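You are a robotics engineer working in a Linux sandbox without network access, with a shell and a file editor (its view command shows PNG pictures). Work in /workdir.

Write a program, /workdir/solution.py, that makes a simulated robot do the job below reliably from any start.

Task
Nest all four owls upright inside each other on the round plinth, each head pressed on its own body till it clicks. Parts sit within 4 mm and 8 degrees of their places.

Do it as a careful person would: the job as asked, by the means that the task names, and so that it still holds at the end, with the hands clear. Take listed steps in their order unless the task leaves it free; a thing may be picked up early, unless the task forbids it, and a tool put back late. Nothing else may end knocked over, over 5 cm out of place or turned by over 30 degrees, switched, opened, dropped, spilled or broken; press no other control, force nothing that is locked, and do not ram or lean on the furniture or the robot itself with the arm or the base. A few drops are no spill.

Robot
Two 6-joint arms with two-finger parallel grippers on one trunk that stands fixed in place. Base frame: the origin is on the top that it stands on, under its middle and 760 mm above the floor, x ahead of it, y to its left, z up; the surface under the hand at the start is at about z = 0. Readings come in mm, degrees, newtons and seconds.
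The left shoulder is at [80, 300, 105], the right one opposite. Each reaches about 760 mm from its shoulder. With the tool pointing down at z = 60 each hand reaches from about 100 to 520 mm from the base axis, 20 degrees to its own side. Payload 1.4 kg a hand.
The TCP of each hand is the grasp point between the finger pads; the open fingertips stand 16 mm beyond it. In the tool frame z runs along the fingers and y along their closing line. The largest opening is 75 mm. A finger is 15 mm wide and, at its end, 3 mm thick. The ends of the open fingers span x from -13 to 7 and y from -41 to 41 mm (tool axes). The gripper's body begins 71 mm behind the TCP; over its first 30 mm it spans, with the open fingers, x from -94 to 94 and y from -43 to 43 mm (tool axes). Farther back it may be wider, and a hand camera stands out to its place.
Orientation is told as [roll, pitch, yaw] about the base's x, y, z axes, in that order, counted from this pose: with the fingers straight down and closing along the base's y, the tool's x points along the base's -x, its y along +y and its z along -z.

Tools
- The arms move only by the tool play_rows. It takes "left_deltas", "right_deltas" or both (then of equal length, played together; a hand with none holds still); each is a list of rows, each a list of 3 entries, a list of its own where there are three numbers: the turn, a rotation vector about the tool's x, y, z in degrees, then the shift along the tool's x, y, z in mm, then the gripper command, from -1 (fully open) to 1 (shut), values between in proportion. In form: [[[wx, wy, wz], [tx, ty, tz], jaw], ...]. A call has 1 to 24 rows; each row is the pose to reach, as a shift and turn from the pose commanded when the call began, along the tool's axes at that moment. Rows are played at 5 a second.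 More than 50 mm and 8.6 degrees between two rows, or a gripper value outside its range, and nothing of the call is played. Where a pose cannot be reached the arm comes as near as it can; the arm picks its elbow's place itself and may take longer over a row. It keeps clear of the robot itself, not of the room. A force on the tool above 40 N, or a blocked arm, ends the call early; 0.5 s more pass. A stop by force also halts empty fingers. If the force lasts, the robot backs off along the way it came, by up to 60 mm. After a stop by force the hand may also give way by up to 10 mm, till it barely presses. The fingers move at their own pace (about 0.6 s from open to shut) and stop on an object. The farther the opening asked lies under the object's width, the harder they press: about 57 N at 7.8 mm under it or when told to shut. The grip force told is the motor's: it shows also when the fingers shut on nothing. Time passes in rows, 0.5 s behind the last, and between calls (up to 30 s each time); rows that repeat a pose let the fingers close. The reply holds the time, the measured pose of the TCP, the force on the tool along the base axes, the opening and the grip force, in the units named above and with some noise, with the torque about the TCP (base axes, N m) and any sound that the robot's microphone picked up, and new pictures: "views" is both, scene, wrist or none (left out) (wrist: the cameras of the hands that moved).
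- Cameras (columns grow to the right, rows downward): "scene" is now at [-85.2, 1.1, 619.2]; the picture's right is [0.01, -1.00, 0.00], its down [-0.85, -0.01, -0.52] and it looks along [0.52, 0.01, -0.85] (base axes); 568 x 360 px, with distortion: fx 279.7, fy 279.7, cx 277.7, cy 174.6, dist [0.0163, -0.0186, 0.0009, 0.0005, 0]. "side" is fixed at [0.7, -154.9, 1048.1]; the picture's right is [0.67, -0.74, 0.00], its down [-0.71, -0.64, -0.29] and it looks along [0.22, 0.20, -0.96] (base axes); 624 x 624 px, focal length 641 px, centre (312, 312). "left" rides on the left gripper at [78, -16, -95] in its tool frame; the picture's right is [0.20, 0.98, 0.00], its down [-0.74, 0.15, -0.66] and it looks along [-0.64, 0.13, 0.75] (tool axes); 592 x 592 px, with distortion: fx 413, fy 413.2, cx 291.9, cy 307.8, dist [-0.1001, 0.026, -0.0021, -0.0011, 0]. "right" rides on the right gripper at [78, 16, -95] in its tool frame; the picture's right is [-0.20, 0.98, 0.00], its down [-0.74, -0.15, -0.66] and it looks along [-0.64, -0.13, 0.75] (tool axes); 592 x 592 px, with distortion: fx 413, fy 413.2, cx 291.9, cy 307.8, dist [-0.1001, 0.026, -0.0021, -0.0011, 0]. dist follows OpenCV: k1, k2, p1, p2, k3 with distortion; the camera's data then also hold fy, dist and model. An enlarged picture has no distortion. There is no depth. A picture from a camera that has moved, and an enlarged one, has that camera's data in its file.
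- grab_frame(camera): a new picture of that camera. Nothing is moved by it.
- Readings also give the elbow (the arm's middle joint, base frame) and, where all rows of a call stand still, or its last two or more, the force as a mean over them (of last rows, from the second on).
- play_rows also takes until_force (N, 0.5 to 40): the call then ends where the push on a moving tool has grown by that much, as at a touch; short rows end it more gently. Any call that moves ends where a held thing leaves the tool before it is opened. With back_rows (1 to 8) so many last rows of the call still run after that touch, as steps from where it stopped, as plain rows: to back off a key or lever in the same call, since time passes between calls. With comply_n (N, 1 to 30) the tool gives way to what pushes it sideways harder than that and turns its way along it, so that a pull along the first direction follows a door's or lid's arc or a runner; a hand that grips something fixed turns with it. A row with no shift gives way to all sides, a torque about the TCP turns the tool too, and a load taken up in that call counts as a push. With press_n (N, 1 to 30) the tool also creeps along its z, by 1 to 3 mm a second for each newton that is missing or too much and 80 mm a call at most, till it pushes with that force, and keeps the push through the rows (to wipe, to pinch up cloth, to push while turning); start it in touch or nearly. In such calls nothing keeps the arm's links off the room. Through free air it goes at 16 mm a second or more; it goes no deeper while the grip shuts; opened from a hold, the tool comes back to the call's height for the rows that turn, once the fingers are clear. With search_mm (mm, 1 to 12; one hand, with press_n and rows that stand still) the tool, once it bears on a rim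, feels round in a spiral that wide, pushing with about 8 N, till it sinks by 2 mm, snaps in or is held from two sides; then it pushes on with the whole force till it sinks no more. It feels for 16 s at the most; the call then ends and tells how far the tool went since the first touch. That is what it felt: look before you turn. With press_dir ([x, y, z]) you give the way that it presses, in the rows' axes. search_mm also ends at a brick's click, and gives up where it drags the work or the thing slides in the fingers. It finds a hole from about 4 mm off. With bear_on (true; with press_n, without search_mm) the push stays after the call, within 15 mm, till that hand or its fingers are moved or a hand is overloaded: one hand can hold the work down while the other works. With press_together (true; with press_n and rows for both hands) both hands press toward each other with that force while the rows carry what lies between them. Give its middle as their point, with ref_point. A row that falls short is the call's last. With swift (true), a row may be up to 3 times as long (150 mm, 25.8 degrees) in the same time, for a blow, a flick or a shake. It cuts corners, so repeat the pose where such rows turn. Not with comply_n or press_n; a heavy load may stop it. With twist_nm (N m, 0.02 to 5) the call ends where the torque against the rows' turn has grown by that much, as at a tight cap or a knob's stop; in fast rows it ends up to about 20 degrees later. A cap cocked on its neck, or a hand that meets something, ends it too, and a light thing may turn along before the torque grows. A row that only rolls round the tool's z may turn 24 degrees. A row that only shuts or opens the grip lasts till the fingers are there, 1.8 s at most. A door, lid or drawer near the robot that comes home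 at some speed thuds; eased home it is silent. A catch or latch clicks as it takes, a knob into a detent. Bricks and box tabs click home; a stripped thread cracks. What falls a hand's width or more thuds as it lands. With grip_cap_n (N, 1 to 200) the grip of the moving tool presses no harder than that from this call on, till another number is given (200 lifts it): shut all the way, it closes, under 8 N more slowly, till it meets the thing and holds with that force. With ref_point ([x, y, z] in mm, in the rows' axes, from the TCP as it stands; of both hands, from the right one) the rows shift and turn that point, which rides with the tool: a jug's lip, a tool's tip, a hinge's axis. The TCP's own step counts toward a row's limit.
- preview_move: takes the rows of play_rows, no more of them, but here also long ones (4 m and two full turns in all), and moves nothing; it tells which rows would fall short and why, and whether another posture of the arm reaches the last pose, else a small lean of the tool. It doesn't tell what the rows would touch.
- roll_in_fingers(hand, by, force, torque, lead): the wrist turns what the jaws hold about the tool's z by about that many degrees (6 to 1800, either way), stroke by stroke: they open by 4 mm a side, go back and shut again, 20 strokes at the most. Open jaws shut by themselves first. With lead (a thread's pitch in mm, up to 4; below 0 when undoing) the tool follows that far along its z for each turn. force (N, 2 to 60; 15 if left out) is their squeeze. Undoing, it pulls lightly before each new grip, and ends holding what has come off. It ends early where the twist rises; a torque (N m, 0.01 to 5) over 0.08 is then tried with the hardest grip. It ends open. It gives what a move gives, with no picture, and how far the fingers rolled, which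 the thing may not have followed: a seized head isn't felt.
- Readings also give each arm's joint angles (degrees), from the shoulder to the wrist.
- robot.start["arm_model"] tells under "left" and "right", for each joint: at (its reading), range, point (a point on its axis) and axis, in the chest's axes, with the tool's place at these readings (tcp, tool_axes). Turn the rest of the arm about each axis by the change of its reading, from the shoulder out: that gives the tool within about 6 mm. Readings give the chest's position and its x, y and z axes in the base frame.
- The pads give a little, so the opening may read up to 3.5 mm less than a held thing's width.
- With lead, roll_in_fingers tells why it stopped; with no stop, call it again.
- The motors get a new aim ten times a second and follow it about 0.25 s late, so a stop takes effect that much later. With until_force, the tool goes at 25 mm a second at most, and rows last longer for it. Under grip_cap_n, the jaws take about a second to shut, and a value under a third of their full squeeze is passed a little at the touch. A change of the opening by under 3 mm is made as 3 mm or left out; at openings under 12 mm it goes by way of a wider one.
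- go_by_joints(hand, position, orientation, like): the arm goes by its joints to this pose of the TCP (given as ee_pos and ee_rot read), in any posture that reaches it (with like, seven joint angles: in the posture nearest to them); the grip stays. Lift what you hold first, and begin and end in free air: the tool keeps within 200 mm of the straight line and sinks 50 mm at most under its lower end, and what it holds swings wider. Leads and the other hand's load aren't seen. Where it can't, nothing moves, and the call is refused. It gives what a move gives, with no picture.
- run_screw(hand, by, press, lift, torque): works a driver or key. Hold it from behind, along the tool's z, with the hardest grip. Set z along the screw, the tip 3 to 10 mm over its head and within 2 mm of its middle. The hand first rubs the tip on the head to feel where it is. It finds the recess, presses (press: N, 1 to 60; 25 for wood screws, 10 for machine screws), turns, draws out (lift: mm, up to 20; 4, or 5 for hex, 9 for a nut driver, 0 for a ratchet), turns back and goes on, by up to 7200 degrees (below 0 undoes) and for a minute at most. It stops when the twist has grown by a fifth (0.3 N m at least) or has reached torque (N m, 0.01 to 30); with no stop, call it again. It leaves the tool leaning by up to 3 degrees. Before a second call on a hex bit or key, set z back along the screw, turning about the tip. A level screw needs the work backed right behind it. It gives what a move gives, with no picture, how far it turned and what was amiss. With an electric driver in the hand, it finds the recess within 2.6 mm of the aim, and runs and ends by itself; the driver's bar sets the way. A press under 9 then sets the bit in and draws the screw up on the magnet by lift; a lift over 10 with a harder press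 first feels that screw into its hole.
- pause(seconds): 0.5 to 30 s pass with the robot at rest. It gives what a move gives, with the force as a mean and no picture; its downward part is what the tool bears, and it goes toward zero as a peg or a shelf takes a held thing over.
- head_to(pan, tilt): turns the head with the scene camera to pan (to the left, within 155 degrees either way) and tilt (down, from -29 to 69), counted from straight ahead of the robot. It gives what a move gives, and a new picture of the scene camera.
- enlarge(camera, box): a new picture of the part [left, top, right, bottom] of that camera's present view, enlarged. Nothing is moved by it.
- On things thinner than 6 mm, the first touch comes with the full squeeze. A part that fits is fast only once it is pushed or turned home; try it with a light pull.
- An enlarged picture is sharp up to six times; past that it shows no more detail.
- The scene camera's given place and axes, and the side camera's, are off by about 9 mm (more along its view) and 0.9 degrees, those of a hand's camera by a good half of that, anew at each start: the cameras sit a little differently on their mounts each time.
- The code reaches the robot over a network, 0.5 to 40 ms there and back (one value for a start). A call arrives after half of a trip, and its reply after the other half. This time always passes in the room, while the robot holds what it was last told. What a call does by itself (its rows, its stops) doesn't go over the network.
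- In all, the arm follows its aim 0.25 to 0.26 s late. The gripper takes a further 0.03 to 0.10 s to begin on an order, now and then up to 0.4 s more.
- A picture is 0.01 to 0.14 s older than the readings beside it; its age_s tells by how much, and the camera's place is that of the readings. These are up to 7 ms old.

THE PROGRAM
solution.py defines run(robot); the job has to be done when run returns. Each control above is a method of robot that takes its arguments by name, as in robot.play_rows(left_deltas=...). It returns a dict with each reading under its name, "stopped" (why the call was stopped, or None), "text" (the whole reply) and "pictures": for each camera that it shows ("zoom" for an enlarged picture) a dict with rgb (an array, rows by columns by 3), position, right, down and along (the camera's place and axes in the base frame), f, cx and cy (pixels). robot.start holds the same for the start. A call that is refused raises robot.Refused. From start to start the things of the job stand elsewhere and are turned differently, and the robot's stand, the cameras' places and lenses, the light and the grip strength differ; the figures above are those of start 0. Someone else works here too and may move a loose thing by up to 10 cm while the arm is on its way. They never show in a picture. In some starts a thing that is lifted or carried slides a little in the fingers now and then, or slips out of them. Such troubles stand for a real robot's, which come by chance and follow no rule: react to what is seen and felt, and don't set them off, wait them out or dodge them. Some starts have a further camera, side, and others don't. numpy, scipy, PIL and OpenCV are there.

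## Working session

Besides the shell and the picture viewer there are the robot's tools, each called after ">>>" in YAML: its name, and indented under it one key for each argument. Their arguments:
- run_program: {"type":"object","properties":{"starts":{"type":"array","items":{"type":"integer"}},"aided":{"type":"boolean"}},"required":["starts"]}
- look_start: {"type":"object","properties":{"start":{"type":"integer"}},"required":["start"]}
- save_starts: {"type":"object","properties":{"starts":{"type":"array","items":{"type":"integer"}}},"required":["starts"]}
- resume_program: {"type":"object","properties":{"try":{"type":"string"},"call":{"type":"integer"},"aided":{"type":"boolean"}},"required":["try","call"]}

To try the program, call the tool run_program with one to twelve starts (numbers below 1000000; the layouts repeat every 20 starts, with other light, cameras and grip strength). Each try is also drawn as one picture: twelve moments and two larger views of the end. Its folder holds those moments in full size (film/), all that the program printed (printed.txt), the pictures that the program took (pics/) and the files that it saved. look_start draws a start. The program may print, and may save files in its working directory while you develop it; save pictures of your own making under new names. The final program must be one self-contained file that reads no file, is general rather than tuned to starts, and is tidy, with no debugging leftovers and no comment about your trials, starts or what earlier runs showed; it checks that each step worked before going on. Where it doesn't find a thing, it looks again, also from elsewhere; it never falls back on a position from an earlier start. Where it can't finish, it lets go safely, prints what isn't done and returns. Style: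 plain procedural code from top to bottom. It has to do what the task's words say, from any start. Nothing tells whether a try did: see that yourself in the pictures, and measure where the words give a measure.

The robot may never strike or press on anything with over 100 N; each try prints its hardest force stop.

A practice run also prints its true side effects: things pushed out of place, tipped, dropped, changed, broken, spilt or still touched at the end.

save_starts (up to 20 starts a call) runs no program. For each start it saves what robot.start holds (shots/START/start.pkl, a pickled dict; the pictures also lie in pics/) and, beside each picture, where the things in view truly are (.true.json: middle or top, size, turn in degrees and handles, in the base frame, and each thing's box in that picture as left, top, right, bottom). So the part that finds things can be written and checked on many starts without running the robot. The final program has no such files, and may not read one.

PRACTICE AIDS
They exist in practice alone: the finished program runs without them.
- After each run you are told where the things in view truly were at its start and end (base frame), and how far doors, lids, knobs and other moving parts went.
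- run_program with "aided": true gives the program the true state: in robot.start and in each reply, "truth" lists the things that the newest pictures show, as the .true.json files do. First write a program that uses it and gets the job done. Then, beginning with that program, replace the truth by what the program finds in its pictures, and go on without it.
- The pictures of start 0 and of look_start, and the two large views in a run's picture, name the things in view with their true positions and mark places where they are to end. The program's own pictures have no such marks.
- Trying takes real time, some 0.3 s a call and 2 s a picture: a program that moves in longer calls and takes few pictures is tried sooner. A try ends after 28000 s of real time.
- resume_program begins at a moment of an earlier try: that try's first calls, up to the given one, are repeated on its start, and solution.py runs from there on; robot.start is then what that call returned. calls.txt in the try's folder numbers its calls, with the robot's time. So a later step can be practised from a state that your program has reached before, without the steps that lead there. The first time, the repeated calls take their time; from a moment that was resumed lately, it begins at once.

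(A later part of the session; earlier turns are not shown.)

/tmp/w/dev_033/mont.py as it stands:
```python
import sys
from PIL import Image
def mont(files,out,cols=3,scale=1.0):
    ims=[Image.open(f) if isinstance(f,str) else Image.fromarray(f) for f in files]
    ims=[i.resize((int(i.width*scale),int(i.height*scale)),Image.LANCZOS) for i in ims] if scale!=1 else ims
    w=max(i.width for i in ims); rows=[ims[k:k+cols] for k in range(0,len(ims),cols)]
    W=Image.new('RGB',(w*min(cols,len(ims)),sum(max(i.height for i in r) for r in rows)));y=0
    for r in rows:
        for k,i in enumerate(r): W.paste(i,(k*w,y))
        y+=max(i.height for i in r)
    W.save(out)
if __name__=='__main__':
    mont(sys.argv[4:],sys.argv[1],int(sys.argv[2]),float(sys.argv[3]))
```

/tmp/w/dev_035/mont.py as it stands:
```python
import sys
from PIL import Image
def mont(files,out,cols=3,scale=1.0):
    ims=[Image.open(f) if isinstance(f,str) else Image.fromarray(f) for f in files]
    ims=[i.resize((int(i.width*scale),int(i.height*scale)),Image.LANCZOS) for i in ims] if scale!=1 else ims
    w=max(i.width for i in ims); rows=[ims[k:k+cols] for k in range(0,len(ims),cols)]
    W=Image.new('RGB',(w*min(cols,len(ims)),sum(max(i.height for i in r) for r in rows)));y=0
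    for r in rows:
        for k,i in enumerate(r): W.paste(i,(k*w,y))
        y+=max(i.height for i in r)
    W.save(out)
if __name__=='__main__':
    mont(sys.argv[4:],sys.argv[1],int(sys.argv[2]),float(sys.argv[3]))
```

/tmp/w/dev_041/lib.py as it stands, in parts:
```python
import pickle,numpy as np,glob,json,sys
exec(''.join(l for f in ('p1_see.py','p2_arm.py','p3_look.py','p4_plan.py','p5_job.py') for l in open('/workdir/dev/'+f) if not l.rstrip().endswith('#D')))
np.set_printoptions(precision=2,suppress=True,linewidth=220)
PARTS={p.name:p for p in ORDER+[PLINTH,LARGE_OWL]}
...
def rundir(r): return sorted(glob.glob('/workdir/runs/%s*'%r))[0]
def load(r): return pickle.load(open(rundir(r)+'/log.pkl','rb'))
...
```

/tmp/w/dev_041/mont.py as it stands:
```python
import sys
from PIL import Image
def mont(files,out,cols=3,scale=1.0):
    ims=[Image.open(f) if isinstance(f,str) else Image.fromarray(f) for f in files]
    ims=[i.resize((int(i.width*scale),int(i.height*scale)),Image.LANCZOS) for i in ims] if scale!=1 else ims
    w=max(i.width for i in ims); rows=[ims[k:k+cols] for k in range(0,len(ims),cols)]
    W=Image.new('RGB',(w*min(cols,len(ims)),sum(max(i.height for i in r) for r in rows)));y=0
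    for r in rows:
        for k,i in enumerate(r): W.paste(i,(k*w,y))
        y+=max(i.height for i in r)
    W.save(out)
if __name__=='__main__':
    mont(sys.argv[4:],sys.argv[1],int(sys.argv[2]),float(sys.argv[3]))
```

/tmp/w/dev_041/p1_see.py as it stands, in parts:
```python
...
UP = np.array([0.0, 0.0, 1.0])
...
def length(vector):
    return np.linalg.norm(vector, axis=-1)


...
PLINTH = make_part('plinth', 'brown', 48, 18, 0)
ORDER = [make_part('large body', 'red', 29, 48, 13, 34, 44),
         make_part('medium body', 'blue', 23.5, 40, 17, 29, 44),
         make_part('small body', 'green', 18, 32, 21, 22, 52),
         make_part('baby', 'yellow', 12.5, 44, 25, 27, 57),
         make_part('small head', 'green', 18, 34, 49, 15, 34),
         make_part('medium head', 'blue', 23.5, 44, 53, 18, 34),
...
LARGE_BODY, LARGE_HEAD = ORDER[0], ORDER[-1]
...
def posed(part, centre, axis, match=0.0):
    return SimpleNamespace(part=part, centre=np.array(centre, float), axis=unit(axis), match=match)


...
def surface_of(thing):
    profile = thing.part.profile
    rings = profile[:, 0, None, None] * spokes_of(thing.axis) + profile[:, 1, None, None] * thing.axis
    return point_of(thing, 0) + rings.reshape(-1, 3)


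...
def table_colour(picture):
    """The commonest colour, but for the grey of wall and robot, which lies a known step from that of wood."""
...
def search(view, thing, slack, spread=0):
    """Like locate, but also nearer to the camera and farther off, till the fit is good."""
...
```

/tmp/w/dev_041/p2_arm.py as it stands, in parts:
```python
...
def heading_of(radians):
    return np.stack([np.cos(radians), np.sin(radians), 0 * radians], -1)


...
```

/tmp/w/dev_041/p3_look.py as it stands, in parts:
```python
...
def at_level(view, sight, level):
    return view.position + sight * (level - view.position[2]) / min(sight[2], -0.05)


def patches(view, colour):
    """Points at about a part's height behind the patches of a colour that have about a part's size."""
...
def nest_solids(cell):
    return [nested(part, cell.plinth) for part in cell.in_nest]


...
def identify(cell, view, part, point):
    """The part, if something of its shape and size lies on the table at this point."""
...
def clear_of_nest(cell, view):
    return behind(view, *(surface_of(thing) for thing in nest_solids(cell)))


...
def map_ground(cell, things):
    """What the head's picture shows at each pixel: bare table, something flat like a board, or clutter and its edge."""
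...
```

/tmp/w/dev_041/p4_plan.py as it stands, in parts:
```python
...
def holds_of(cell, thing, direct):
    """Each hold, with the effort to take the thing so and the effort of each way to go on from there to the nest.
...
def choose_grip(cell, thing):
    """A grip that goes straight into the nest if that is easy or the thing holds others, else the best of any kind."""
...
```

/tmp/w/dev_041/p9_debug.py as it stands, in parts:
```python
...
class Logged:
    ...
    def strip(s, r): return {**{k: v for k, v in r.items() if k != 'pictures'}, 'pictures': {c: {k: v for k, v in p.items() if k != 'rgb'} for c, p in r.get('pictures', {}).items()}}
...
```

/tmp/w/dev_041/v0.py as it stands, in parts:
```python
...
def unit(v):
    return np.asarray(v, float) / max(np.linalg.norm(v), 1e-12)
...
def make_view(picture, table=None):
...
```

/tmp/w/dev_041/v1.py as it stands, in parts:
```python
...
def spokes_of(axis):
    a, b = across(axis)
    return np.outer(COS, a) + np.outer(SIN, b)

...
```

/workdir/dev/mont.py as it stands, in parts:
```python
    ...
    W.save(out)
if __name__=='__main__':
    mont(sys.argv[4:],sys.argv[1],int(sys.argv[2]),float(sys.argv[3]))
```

```bash
cd /workdir; python dev/mont.py /tmp/w/m.png 3 0.9 runs/041_start1364/pics/{281,282,287}_zoom.png runs/041_start1364/pics/{309_scene,313_zoom,328_zoom}.png; sed -n 140,510p dev/p1_see.py
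```

```text
def point_of(thing, level):
    """The point on the thing's axis that lies level mm over its foot."""
    return thing.centre + thing.axis * (level - thing.part.height / 2)


def moved(thing, position, axes):
    """A thing given in the tool's axes, in the base frame."""
    return posed(thing.part, position + axes @ thing.centre, axes @ thing.axis, thing.match)


def relative(thing, position, axes):
    return posed(thing.part, axes.T @ (thing.centre - position), axes.T @ thing.axis, thing.match)


def nested(part, base):
    """Where a part belongs, given where the plinth or a nested part is."""
    return posed(part, point_of(base, part.seat + part.height / 2 - base.part.seat), base.axis, base.match)


def surface_of(thing):
    profile = thing.part.profile
    rings = profile[:, 0, None, None] * spokes_of(thing.axis) + profile[:, 1, None, None] * thing.axis
    return point_of(thing, 0) + rings.reshape(-1, 3)


# ---------------------------------------------------------------- pictures

def chroma(rgb, table):
    """Log brightness and two log colour ratios, counted from those of the table."""
    red, green, blue = np.moveaxis(np.log(rgb + 6), -1, 0)
    return (np.stack([green, red - green, green - blue], -1) - table).astype(np.float32)


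def table_colour(picture):
    """The commonest colour, but for the grey of wall and robot, which lies a known step from that of wood."""
    pixels = chroma(cv2.blur(picture['rgb'].astype(np.float32), (5, 5)), 0).reshape(-1, 3)
    steps, grey = np.arange(-0.8, 1.3, 0.01), np.array([14, 18])
    counts = cv2.GaussianBlur(np.histogram2d(pixels[:, 1], pixels[:, 2], [steps, steps])[0], (0, 0), 2)
    scores = counts + 0.5 * np.roll(counts, grey, (0, 1)) - 2 * np.roll(counts, -grey, (0, 1))
    ratios = steps[np.array(np.unravel_index(np.argmax(scores), scores.shape))]
    return np.median(pixels[length(pixels[:, 1:] - ratios) < 0.08], axis=0)


def make_view(picture, table):
    """A picture without distortion, with its camera.

    'free' marks the pixels that nothing is known to hide; what lies in 'bodies' shows through their mouths only.
    """
    rgb = np.ascontiguousarray(picture['rgb'])
    focal = np.array([picture['f'], picture.get('fy', picture['f'])], float)
    middle = np.array([picture['cx'], picture['cy']], float) - 0.5
    if picture.get('dist') is not None:
        matrix = np.array([[focal[0], 0, middle[0]], [0, focal[1], middle[1]], [0, 0, 1]])
        rgb = cv2.undistort(rgb, matrix, np.array(picture['dist'], float))
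    rgb = cv2.GaussianBlur(rgb.astype(np.float32), (0, 0), 0.8)
    left, _, right = np.linalg.svd(np.array([picture['right'], picture['down'], picture['along']], float))
    return SimpleNamespace(rgb=rgb, image=chroma(rgb, table), table=table, focal=focal, middle=middle,
                           position=np.array(picture['position'], float), axes=left @ right,
                           free=np.ones(rgb.shape[:2], np.uint8), bodies=[])


def paint_share(image, colour):
    first, second, low, high = PAINT[colour]
    share = np.clip((first * image[..., 1] + second * image[..., 2] - low) / (high - low), 0, 1)
    if colour == 'yellow':
        share *= np.clip((image[..., 1] + 0.2) / 0.1, 0, 1)
    if colour == 'brown':
        share *= np.clip((0.36 - image[..., 1] + 0.3 * image[..., 2]) / 0.1, 0, 1)
    return share


def project(view, points):
    local = (points - view.position) @ view.axes.T
    return local[..., :2] / np.maximum(local[..., 2:], 1.0) * view.focal + view.middle


def ray(view, pixel):
    return unit(np.append((pixel - view.middle) / view.focal, 1.0) @ view.axes)


def scale_at(view, point):
    """Pixels per mm."""
    return view.focal[0] / max((point - view.position) @ view.axes[2], 30)


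def sample(image, pixels):
    pixels = pixels.astype(np.float32)
    return cv2.remap(image, pixels[..., 0], pixels[..., 1], cv2.INTER_LINEAR, borderMode=cv2.BORDER_REPLICATE)


def in_sight(view, pixels):
    height, width = view.free.shape
    inside = (pixels > 4).all(-1) & (pixels < [width - 5, height - 5]).all(-1)
    index = np.where(inside[..., None], pixels, 0).astype(int)
    return inside & (view.free[index[..., 1], index[..., 0]] > 0)


def unhidden(view, points):
    shows = in_sight(view, project(view, points))
    for body in view.bodies:
        rim, sight = point_of(body, body.part.height), view.position - points
        depth = (rim - points) @ body.axis
        crossing = points + sight * (depth / np.maximum(sight @ body.axis, 1e-6))[:, None]
        shows &= (depth < 0) | (np.linalg.norm(crossing - rim, axis=1) < body.part.radius - 5.3)
    return shows


def polygon(view, points):
    return cv2.convexHull(project(view, points).astype(np.float32))[:, 0]


def behind(view, *solids):
    """The view with what these convex solids hide taken out."""
    free = view.free.copy()
    for points in solids:
        corners = np.round(polygon(view, points)).astype(np.int32)
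        cv2.fillConvexPoly(free, corners, 0)
        cv2.polylines(free, [corners], True, 0, 5)
    return SimpleNamespace(**{**vars(view), 'free': free})


# ---------------------------------------------------------------- fitting a shape to a picture

def outline(view, solid, count):
    """Evenly spaced points on a solid's outline, their outward normals, and the corners they lie between."""
    flat = project(view, solid)
    order = cv2.convexHull(flat.astype(np.float32), returnPoints=False)[:, 0]
    order = np.append(order, order[0])
    steps = np.diff(flat[order], axis=0)
    lengths = np.linalg.norm(steps, axis=1) + 1e-9
    run = np.append(0, np.cumsum(lengths))
    at = (np.arange(count) + 0.5) / count * run[-1]
    k = np.searchsorted(run, at) - 1
    share = ((at - run[k]) / lengths[k])[:, None]
    normals = np.stack([steps[k, 1], -steps[k, 0]], 1) / lengths[k, None]
    normals *= np.sign(np.sum(normals * (flat[order[k]] - flat[order].mean(0)), 1))[:, None]
    points = solid[order[k]] * (1 - share) + solid[order[k + 1]] * share
    return points, normals, np.stack([order[k], order[k + 1]], 1)


def ring_normals(view, ring):
    flat = project(view, ring)
    along = np.roll(flat, -1, 0) - np.roll(flat, 1, 0)
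    normals = np.stack([along[:, 1], -along[:, 0]], 1) / (np.linalg.norm(along, axis=1)[:, None] + 1e-9)
    return normals * np.sign(np.sum(normals * (flat - flat.mean(0)), 1))[:, None]


def mouth_shows(view, thing):
    if thing.part.rim is None:
        return False
    rim = point_of(thing, thing.part.profile[thing.part.rim, 1])
    return (view.position - rim) @ (rim - thing.centre) > 0


def edges_of(view, thing):
    """Points on the edges that should show, their normals in the picture, and their kinds."""
    points, normals, corners = outline(view, surface_of(thing), 120)
    kinds = np.full(len(points), PAINTED)
    if mouth_shows(view, thing):
        kinds[(corners // len(ROUND) == thing.part.rim).all(1)] = HIDDEN
    found = [(points, normals, kinds)]
    spokes = spokes_of(thing.axis)
    for kind, radius, level, (least, most), upward in thing.part.rings:
        ring = point_of(thing, level) + radius * spokes
        sight = view.position - ring
        sight /= np.linalg.norm(sight, axis=1)[:, None]
        facing = np.sum(sight * spokes, 1)
        shows = (facing > least) & (facing < most) & (sight @ thing.axis * np.sign(upward) > abs(upward))
        found.append((ring, ring_normals(view, ring) * (-1 if kind == PAINTED else 1), np.where(shows, kind, HIDDEN)))
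    points, normals, kinds = (np.concatenate(column) for column in zip(*found))
    return points[kinds != HIDDEN], normals[kinds != HIDDEN], kinds[kinds != HIDDEN]


def seek_edges(view, colour, points, normals, kinds, reach, scale):
    """How many mm along each normal the picture's edge lies, within reach, and how clear it is."""
    pixels = project(view, points)
    pace = max(1.0, reach * scale / 16)
    narrow, deep = int(np.clip(round(scale / pace), 2, 8)), max(round(4 * scale / pace), 4)
    half = int(np.ceil(reach * scale / pace)) + 1
    steps = np.arange(-half - deep, half + narrow + 6) * pace
    grid = pixels[:, None] + steps[None, :, None] * normals[:, None]
    sideways = np.stack([-normals[:, 1], normals[:, 0]], 1)[:, None]
    colours = sum(sample(view.rgb, grid + shift * sideways) for shift in (-3, -1.5, 0, 1.5, 3)) / 5
    lines = chroma(colours, view.table)
    slope = np.gradient(lines, axis=1)
    slope -= uniform_filter1d(slope, 11, axis=1)
    sharp = np.sqrt(slope ** 2 @ [1, 3, 3])
    paint = paint_share(lines, colour)
    inside = np.roll(maximum_filter1d(paint, deep, axis=1), deep // 2 + 1, 1)
    shade = np.clip(-0.6 - 1.25 * lines[..., 0], 0, 0.5)      # paint in deep shade shows no colour
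    inside = np.maximum(inside, np.roll(shade, narrow, 1))
    outside = np.roll(uniform_filter1d(paint, narrow, axis=1), -narrow // 2 - 2, 1)
    score = np.select([kinds[:, None] == PAINTED, kinds[:, None] == MOUTH],
                      [np.sqrt(sharp) * (0.25 + 0.75 * inside) * (1 - 0.9 * outside),
                       np.sqrt(np.maximum(slope[..., 0] * (1 - outside), 0))], np.sqrt(sharp))
    steep = np.linalg.norm(np.gradient(colours, axis=1), axis=2)
    score *= (steep >= np.roll(steep, 1, 1)) & (steep >= np.roll(steep, -1, 1)) & (np.abs(steps) <= half * pace)
    best = np.maximum(np.argmax(score / (1 + 0.5 * (steps / (reach * scale)) ** 2), 1), 1)
    rows = np.arange(len(best))
    before, peak, after = (steep[rows, best + k] for k in (-1, 0, 1))
    between = np.clip(0.5 * (before - after) / np.minimum(before - 2 * peak + after, -1e-9), -0.5, 0.5)
    clear = np.clip((score[rows, best] - 0.06) / 0.08, 0, 1) * unhidden(view, points)
    return (steps[best] + pace * between) / scale, clear


def edge_gradient(view, points, normals, scale):
    """How far each edge moves along its normal when its point moves in space."""
    local = (points - view.position) @ view.axes.T
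    flat = normals * view.focal
    gradient = np.column_stack([flat, -np.sum(flat * local[:, :2], 1) / local[:, 2]])
    return gradient / local[:, 2:] @ view.axes / scale


def robust_step(gradients, misses, weights, widths, damping):
    step = np.zeros(gradients.shape[1])
    for width in widths:
        weighted = gradients.T * (weights / (1 + ((misses - gradients @ step) / width) ** 2) ** 2)
        step = np.linalg.solve(weighted @ gradients + damping * np.eye(len(step)), weighted @ misses)
    return step


def fit(view, thing, reaches=(5, 5, 3, 3, 2, 2, 1.2, 1.2, 1, 1), freedom=5):
    """Move the thing till its edges lie on the picture's. 'match' is the share of them that do.

    With a freedom of 2 it only slides sideways, with 3 also along its axis, with 5 it tilts too.
    """
    for reach in reaches:
        scale = scale_at(view, thing.centre)
        if not 40 < (thing.centre - view.position) @ view.axes[2] < 2000:
            return posed(thing.part, thing.centre, thing.axis)
        points, normals, kinds = edges_of(view, thing)
        if len(points) < 20:
            return posed(thing.part, thing.centre, thing.axis)
        misses, clear = seek_edges(view, thing.part.colour, points, normals, kinds, reach, scale)
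        shifts = edge_gradient(view, points, normals, scale)
        slides = np.array([*across(thing.axis), thing.axis])
        tilts = slides[:2] / 25
        gradients = np.column_stack([shifts @ slides.T, np.cross(points - thing.centre, shifts) @ tilts.T])
        gradients[:, freedom:] = 0
        widths = np.maximum(reach / np.array([2, 4, 8, 8]), 0.4 / scale)
        step = robust_step(gradients, misses, clear, widths, 0.003 * reach ** 2)
        agree = clear * (np.abs(misses - gradients @ step) < max(0.3, 0.9 / scale))
        match = agree.sum() / max(unhidden(view, points).sum(), (0.4 if freedom == 5 else 0.2) * len(points))
        thing = posed(thing.part, thing.centre + step[:3] @ slides, turn(step[3:] @ tilts) @ thing.axis, match)
    return thing


def guesses(view, thing, slack, spread):
    """Rough poses near the thing's, by how well its painted area covers the picture's paint; best first."""
    part, scale, pixel = thing.part, scale_at(view, thing.centre), project(view, thing.centre)
    size = int(part.height / 2 + 0.75 * part.radius + 12)
    steps = np.arange(-size - slack, size + slack + 1)
    grid = pixel + np.stack(np.meshgrid(steps, steps), -1) * scale
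    free = in_sight(view, grid).astype(np.float32)
    paint = sample(cv2.GaussianBlur(paint_share(view.image, part.colour), (0, 0), 0.4 * scale), grid)
    if part.kind != 'body':
        faces = np.zeros_like(paint)
        for contour in cv2.findContours(np.uint8(paint > 0.5), cv2.RETR_EXTERNAL, cv2.CHAIN_APPROX_SIMPLE)[0]:
            cv2.fillConvexPoly(faces, cv2.convexHull(contour), 0.7)
        paint = np.maximum(paint, faces)
    paint *= free
    found = []
    for axis in axes_near(thing.axis, spread):
        trial = posed(part, thing.centre, axis)
        surface, area = surface_of(trial), np.zeros((2 * size + 1, 2 * size + 1), np.float32)
        cv2.fillConvexPoly(area, np.int32((polygon(view, surface) - pixel) / scale + size + 0.5), 1)
        around = cv2.dilate(area, np.ones((11, 11)))
        if mouth_shows(view, trial):
            rim = surface.reshape(-1, len(ROUND), 3)[part.rim]
            cv2.fillConvexPoly(area, np.int32((polygon(view, rim) - pixel) / scale + size + 0.5), 0)
        expected = np.maximum(cv2.matchTemplate(free, area, cv2.TM_CCORR), 0.6 * area.sum())
        stray = cv2.matchTemplate(paint, around - area, cv2.TM_CCORR)
        _, cover, _, at = cv2.minMaxLoc(cv2.matchTemplate(paint, area, cv2.TM_CCORR) / (expected + stray + 100))
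        sight = ray(view, pixel + (np.array(at) - slack) * scale)
        centre = view.position + sight * view.focal[0] / scale / (sight @ view.axes[2])
        found.append(posed(part, centre, swing(thing.centre - view.position, sight) @ axis, cover))
    return sorted(found, key=lambda guess: -guess.match)


def mouth_scores(view, points, radius):
    """How much each point looks like the middle of a mouth that faces the camera: a light lip round a dark inside."""
    sight, light = unit(points - view.position), np.ascontiguousarray(view.image[..., 0])
    first = unit(np.cross(sight, view.axes[1]))
    rises = []
    for way in ROUND[::8]:
        spoke = first * np.cos(way) + np.cross(sight, first) * np.sin(way)
        inside, *lip = (sample(light, project(view, points + (radius - inward) * spoke)) for inward in (8, 4, 2, 0))
        rises.append(np.max(lip, 0) - inside)
    return np.sort(rises, 0)[:4].mean(0) * in_sight(view, project(view, points))


def mouth_way(thing):
    return thing.axis if thing.part.kind == 'body' else -thing.axis


def facing(view, part, rim):
    """The part with the middle of its mouth at rim, turned to the camera."""
    way = unit(view.position - rim)
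    return posed(part, rim - way * part.height / 2, way if part.kind == 'body' else -way)


def facing_guesses(view, thing, slack):
    """The likeliest poses, at a few distances, of a part that shows the camera its mouth and so none of its paint."""
    sight, steps = thing.centre - view.position, np.arange(-slack, slack + 1, 1.5)
    grid = np.stack(np.meshgrid(steps, steps), -1) @ across(unit(sight)) - unit(sight) * thing.part.height / 2
    layers = [thing.centre + share * sight + grid for share in (-0.06, -0.03, 0, 0.03)]
    return [facing(view, thing.part, rims.reshape(-1, 3)[np.argmax(mouth_scores(view, rims, thing.part.radius))])
            for rims in layers]


def locate(view, thing, slack, spread=0):
    """The best fit within slack mm and spread degrees of where the thing is thought to be."""
    starts = []
    for guess in guesses(view, thing, slack, spread):
        if len(starts) < (3 if spread < 60 else 8) and all(angle(guess.axis, other.axis) > 20 for other in starts):
            starts.append(guess)
            if guess.match < 0.25:
                break
    if thing.part.rim is not None and angle(mouth_way(thing), view.position - thing.centre) < spread + 15:
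        starts += facing_guesses(view, thing, slack)
    rough = sorted((fit(view, guess, (8, 5, 5, 3, 2)) for guess in starts), key=lambda seen: -seen.match)
    return best_of(fit(view, seen) for seen in rough[:3])


def search(view, thing, slack, spread=0):
    """Like locate, but also nearer to the camera and farther off, till the fit is good."""
    best = posed(thing.part, thing.centre, thing.axis)
    for depth in (0, -12, 12, -24, 24, -36, 36):
        if abs(depth) <= slack and best.match < 0.7:
            guess = posed(thing.part, thing.centre + depth * unit(thing.centre - view.position), thing.axis)
            best = best_of([best, locate(view, guess, slack, spread)])
    return best


def finger_corners(opening, side):
    """The last 28 mm of a finger in the tool's axes; the first four corners are its tip."""
    corners = []
    for z, back, gap, thick_front, thick_back in ((16, -4.95, -0.09, 2.66, 2.66), (-12, -29.3, 0.62, 6.96, 6.0)):
        for x, thick in ((7, thick_front), (back, thick_back)):
            corners += [[x, side * (opening / 2 + gap), z], [x, side * (opening / 2 + gap + thick), z]]
    return np.array(corners, float)


def camera_shift(view, position, axes, opening):
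    """How far a hand's camera truly sits from its given place, in the tool's axes, by where the fingers show."""
    contrast = view.image[..., 0] + 2 * view.image[..., 2]
    scale = scale_at(view, position)
    shift = None
    for _ in range(5):
        fingers = [position + finger_corners(opening, side) @ axes.T - (0 if shift is None else shift)
                   for side in (-1, 1)]
        points, normals, corners = (np.concatenate(column) for column in zip(*(outline(view, f, 70) for f in fingers)))
        points, normals = points[(corners < 4).any(1)], normals[(corners < 4).any(1)]
        if shift is None:
            steps = np.arange(-22.5, 23, 1.5)
            shifts = np.stack(np.meshgrid(steps, steps, steps), -1).reshape(-1, 3)
            pixels = project(view, points[None] - shifts[:, None])
            rise = sample(contrast, pixels + normals * scale) - sample(contrast, pixels - normals * scale)
            shift = shifts[np.argmax(np.clip(rise, -0.5, 0.5).mean(1))]
            continue
        steps = np.arange(-1.5 * scale, 1.5 * scale, 0.5)
        lines = sample(contrast, project(view, points)[:, None] + steps[None, :, None] * normals[:, None])
        rise = np.maximum(np.gradient(lines, axis=1), 0) ** 4 + 1e-12
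        misses = (rise * steps).sum(1) / rise.sum(1) / scale
        gradients = edge_gradient(view, points, normals, scale)
        step = robust_step(gradients, misses, 1.0, (1, 0.5, 0.3, 0.3), 1e-3)
        shift = shift - step
    return axes.T @ shift, np.mean(np.abs(misses - gradients @ step) < 0.3)
```

View /tmp/w/m.png

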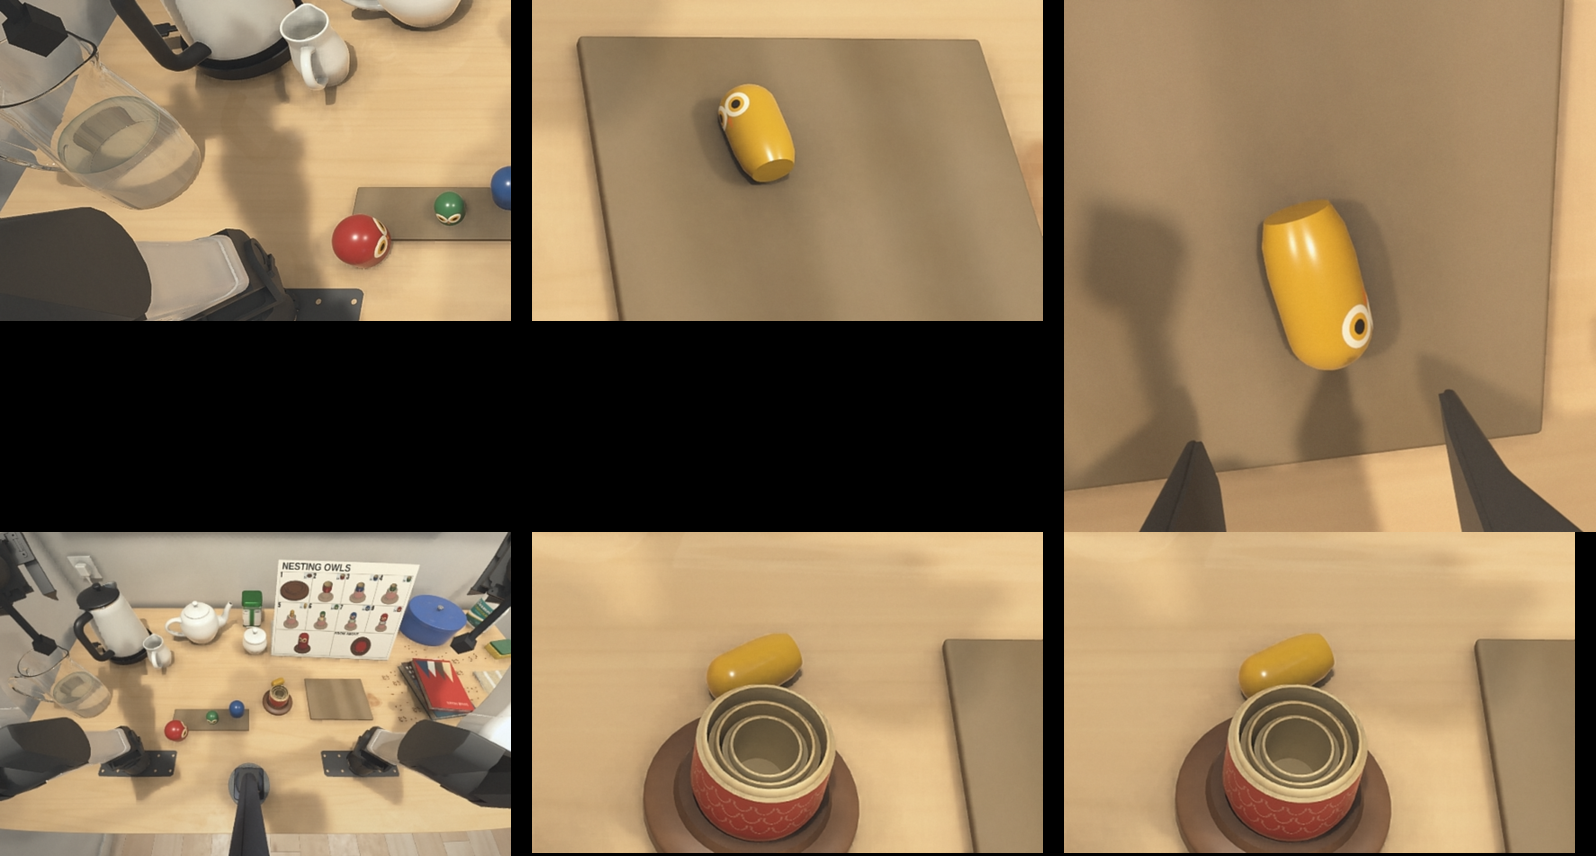

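```bash
cd /workdir; cat > /tmp/w/near.py <<'EOF'
import sys,time; sys.path.insert(0,'/workdir/dev')
src=open('/workdir/dev/lib.py').read(); exec(src)
def can_pass(*a): return True
def pic(run,n,cam='zoom'):
    d=rundir(run)+'/pics/%03d_%s'%(n,cam)
    return dict(json.load(open(d+'.json')),rgb=cv2.imread(d+'.png')[...,::-1])
def make_cell(plinth,done,run='041_start1364',n=309):
    p=pic(run,n,'scene')
    cell=SimpleNamespace(cameras={'scene':make_view(p,table_colour(p))},obstacles=[],in_nest=ORDER[:done],tried=[],play={},plinth=posed(PLINTH,[*plinth,9],UP),head_error=np.zeros(3))
    cell.ground=map_ground(cell,[cell.plinth]+nest_solids(cell))
    return cell
if __name__=='__main__':
    run='041_start1364'
    cell=make_cell((250,-90),3)
    v=make_view(pic(run,313),cell.cameras['scene'].table)
    body=search(v,posed(LARGE_BODY,[250,-90,37],UP),30); body.centre=at_level(v,unit(body.centre-v.position),37)
    cell.plinth.centre[:2]=body.centre[:2]
    vv=clear_of_nest(cell,v)
    pts=patches(vv,'yellow'); print(pts)
    th=identify(cell,vv,PARTS['baby'],pts[0])
    print('plinth',cell.plinth.centre,'baby',th.centre,th.axis,th.match,'dist',length((th.centre-cell.plinth.centre)[:2]))
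    for gap in (22,16,12,10,8):
        def open_width(part): return min(75,2*part.radius+gap)
        hs=holds_of(cell,th,False)
        print(gap,min(h.taking.min() for h in hs),min(h.taking.min()+h.onward.min() for h in hs))
EOF
time python /tmp/w/near.py
```

```text
[array([315.46, -93.88,  25.  ])]
plinth [253.33 -90.18   9.  ] baby [317.14 -92.98  16.67] [-0.47  0.88 -0.02] 0.9651162790697675 dist 63.87182483556273
22 inf inf
16 inf inf
12 inf inf
10 inf inf
8 26.28327968941132 53.608525218868266
real	0m14.941s
user	0m14.741s
sys	0m0.132s
```

```bash
cd /workdir; for s in 1301 1343 1385 1427 1536; do echo == $s; cat runs/041_start$s/printed.txt | cut -c1-170; done; for s in runs/040*; do echo == $s; cat $s/printed.txt | cut -c1-170; done
```

```text
== 1301
large body: the right arm stopped: stopped in row 7 (right hand): the held thing left the tool; the commanded pose is now the measured one
medium body: the right arm stopped: stopped in row 6 (right hand): the held thing left the tool; the commanded pose is now the measured one
All four owls are nested, and each head has clicked.
== 1343
medium body: the right arm stopped: stopped in row 1 (right hand): the held thing left the tool; the commanded pose is now the measured one
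medium body: it is not in its place
medium body: the medium body is not where it was
medium body: it is not in its place
medium body: the medium body is not where it was
medium body: it is not in its place
medium body: the medium body is not where it was
medium body: it is not in its place
medium body: the medium body is not where it was
medium body: it is not in its place
baby: the baby is not where it was
All four owls are nested, and each head has clicked.
== 1385
large body: the right arm stopped: stopped in row 6 (right hand): the held thing left the tool; the commanded pose is now the measured one
large body: the fingers did not close on the large body
large body: the right arm stopped: stopped in row 2 (right hand): the force on the tool passed its limit at 40 N (the readings are from after the stop); the commanded pos
large body: the right hand has no way there
medium head: it is not in its place
All four owls are nested, and each head has clicked.
== 1427
baby: the right arm stopped: out of reach
All four owls are nested, and each head has clicked.
== 1536
large body: the large body sits badly in the fingers
All four owls are nested, and each head has clicked.
== runs/040_start210
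small head: the small head is not where it was
All four owls are nested, and each head has clicked.
== runs/040_start211
small head: it is not in its place
All four owls are nested, and each head has clicked.
== runs/040_start212
All four owls are nested, and each head has clicked.
== runs/040_start213
All four owls are nested, and each head has clicked.
== runs/040_start214
All four owls are nested, and each head has clicked.
== runs/040_start215
All four owls are nested, and each head has clicked.
== runs/040_start216
baby: the baby is not where it was
All four owls are nested, and each head has clicked.
== runs/040_start217
All four owls are nested, and each head has clicked.
== runs/040_start218
All four owls are nested, and each head has clicked.
== runs/040_start219
All four owls are nested, and each head has clicked.
```

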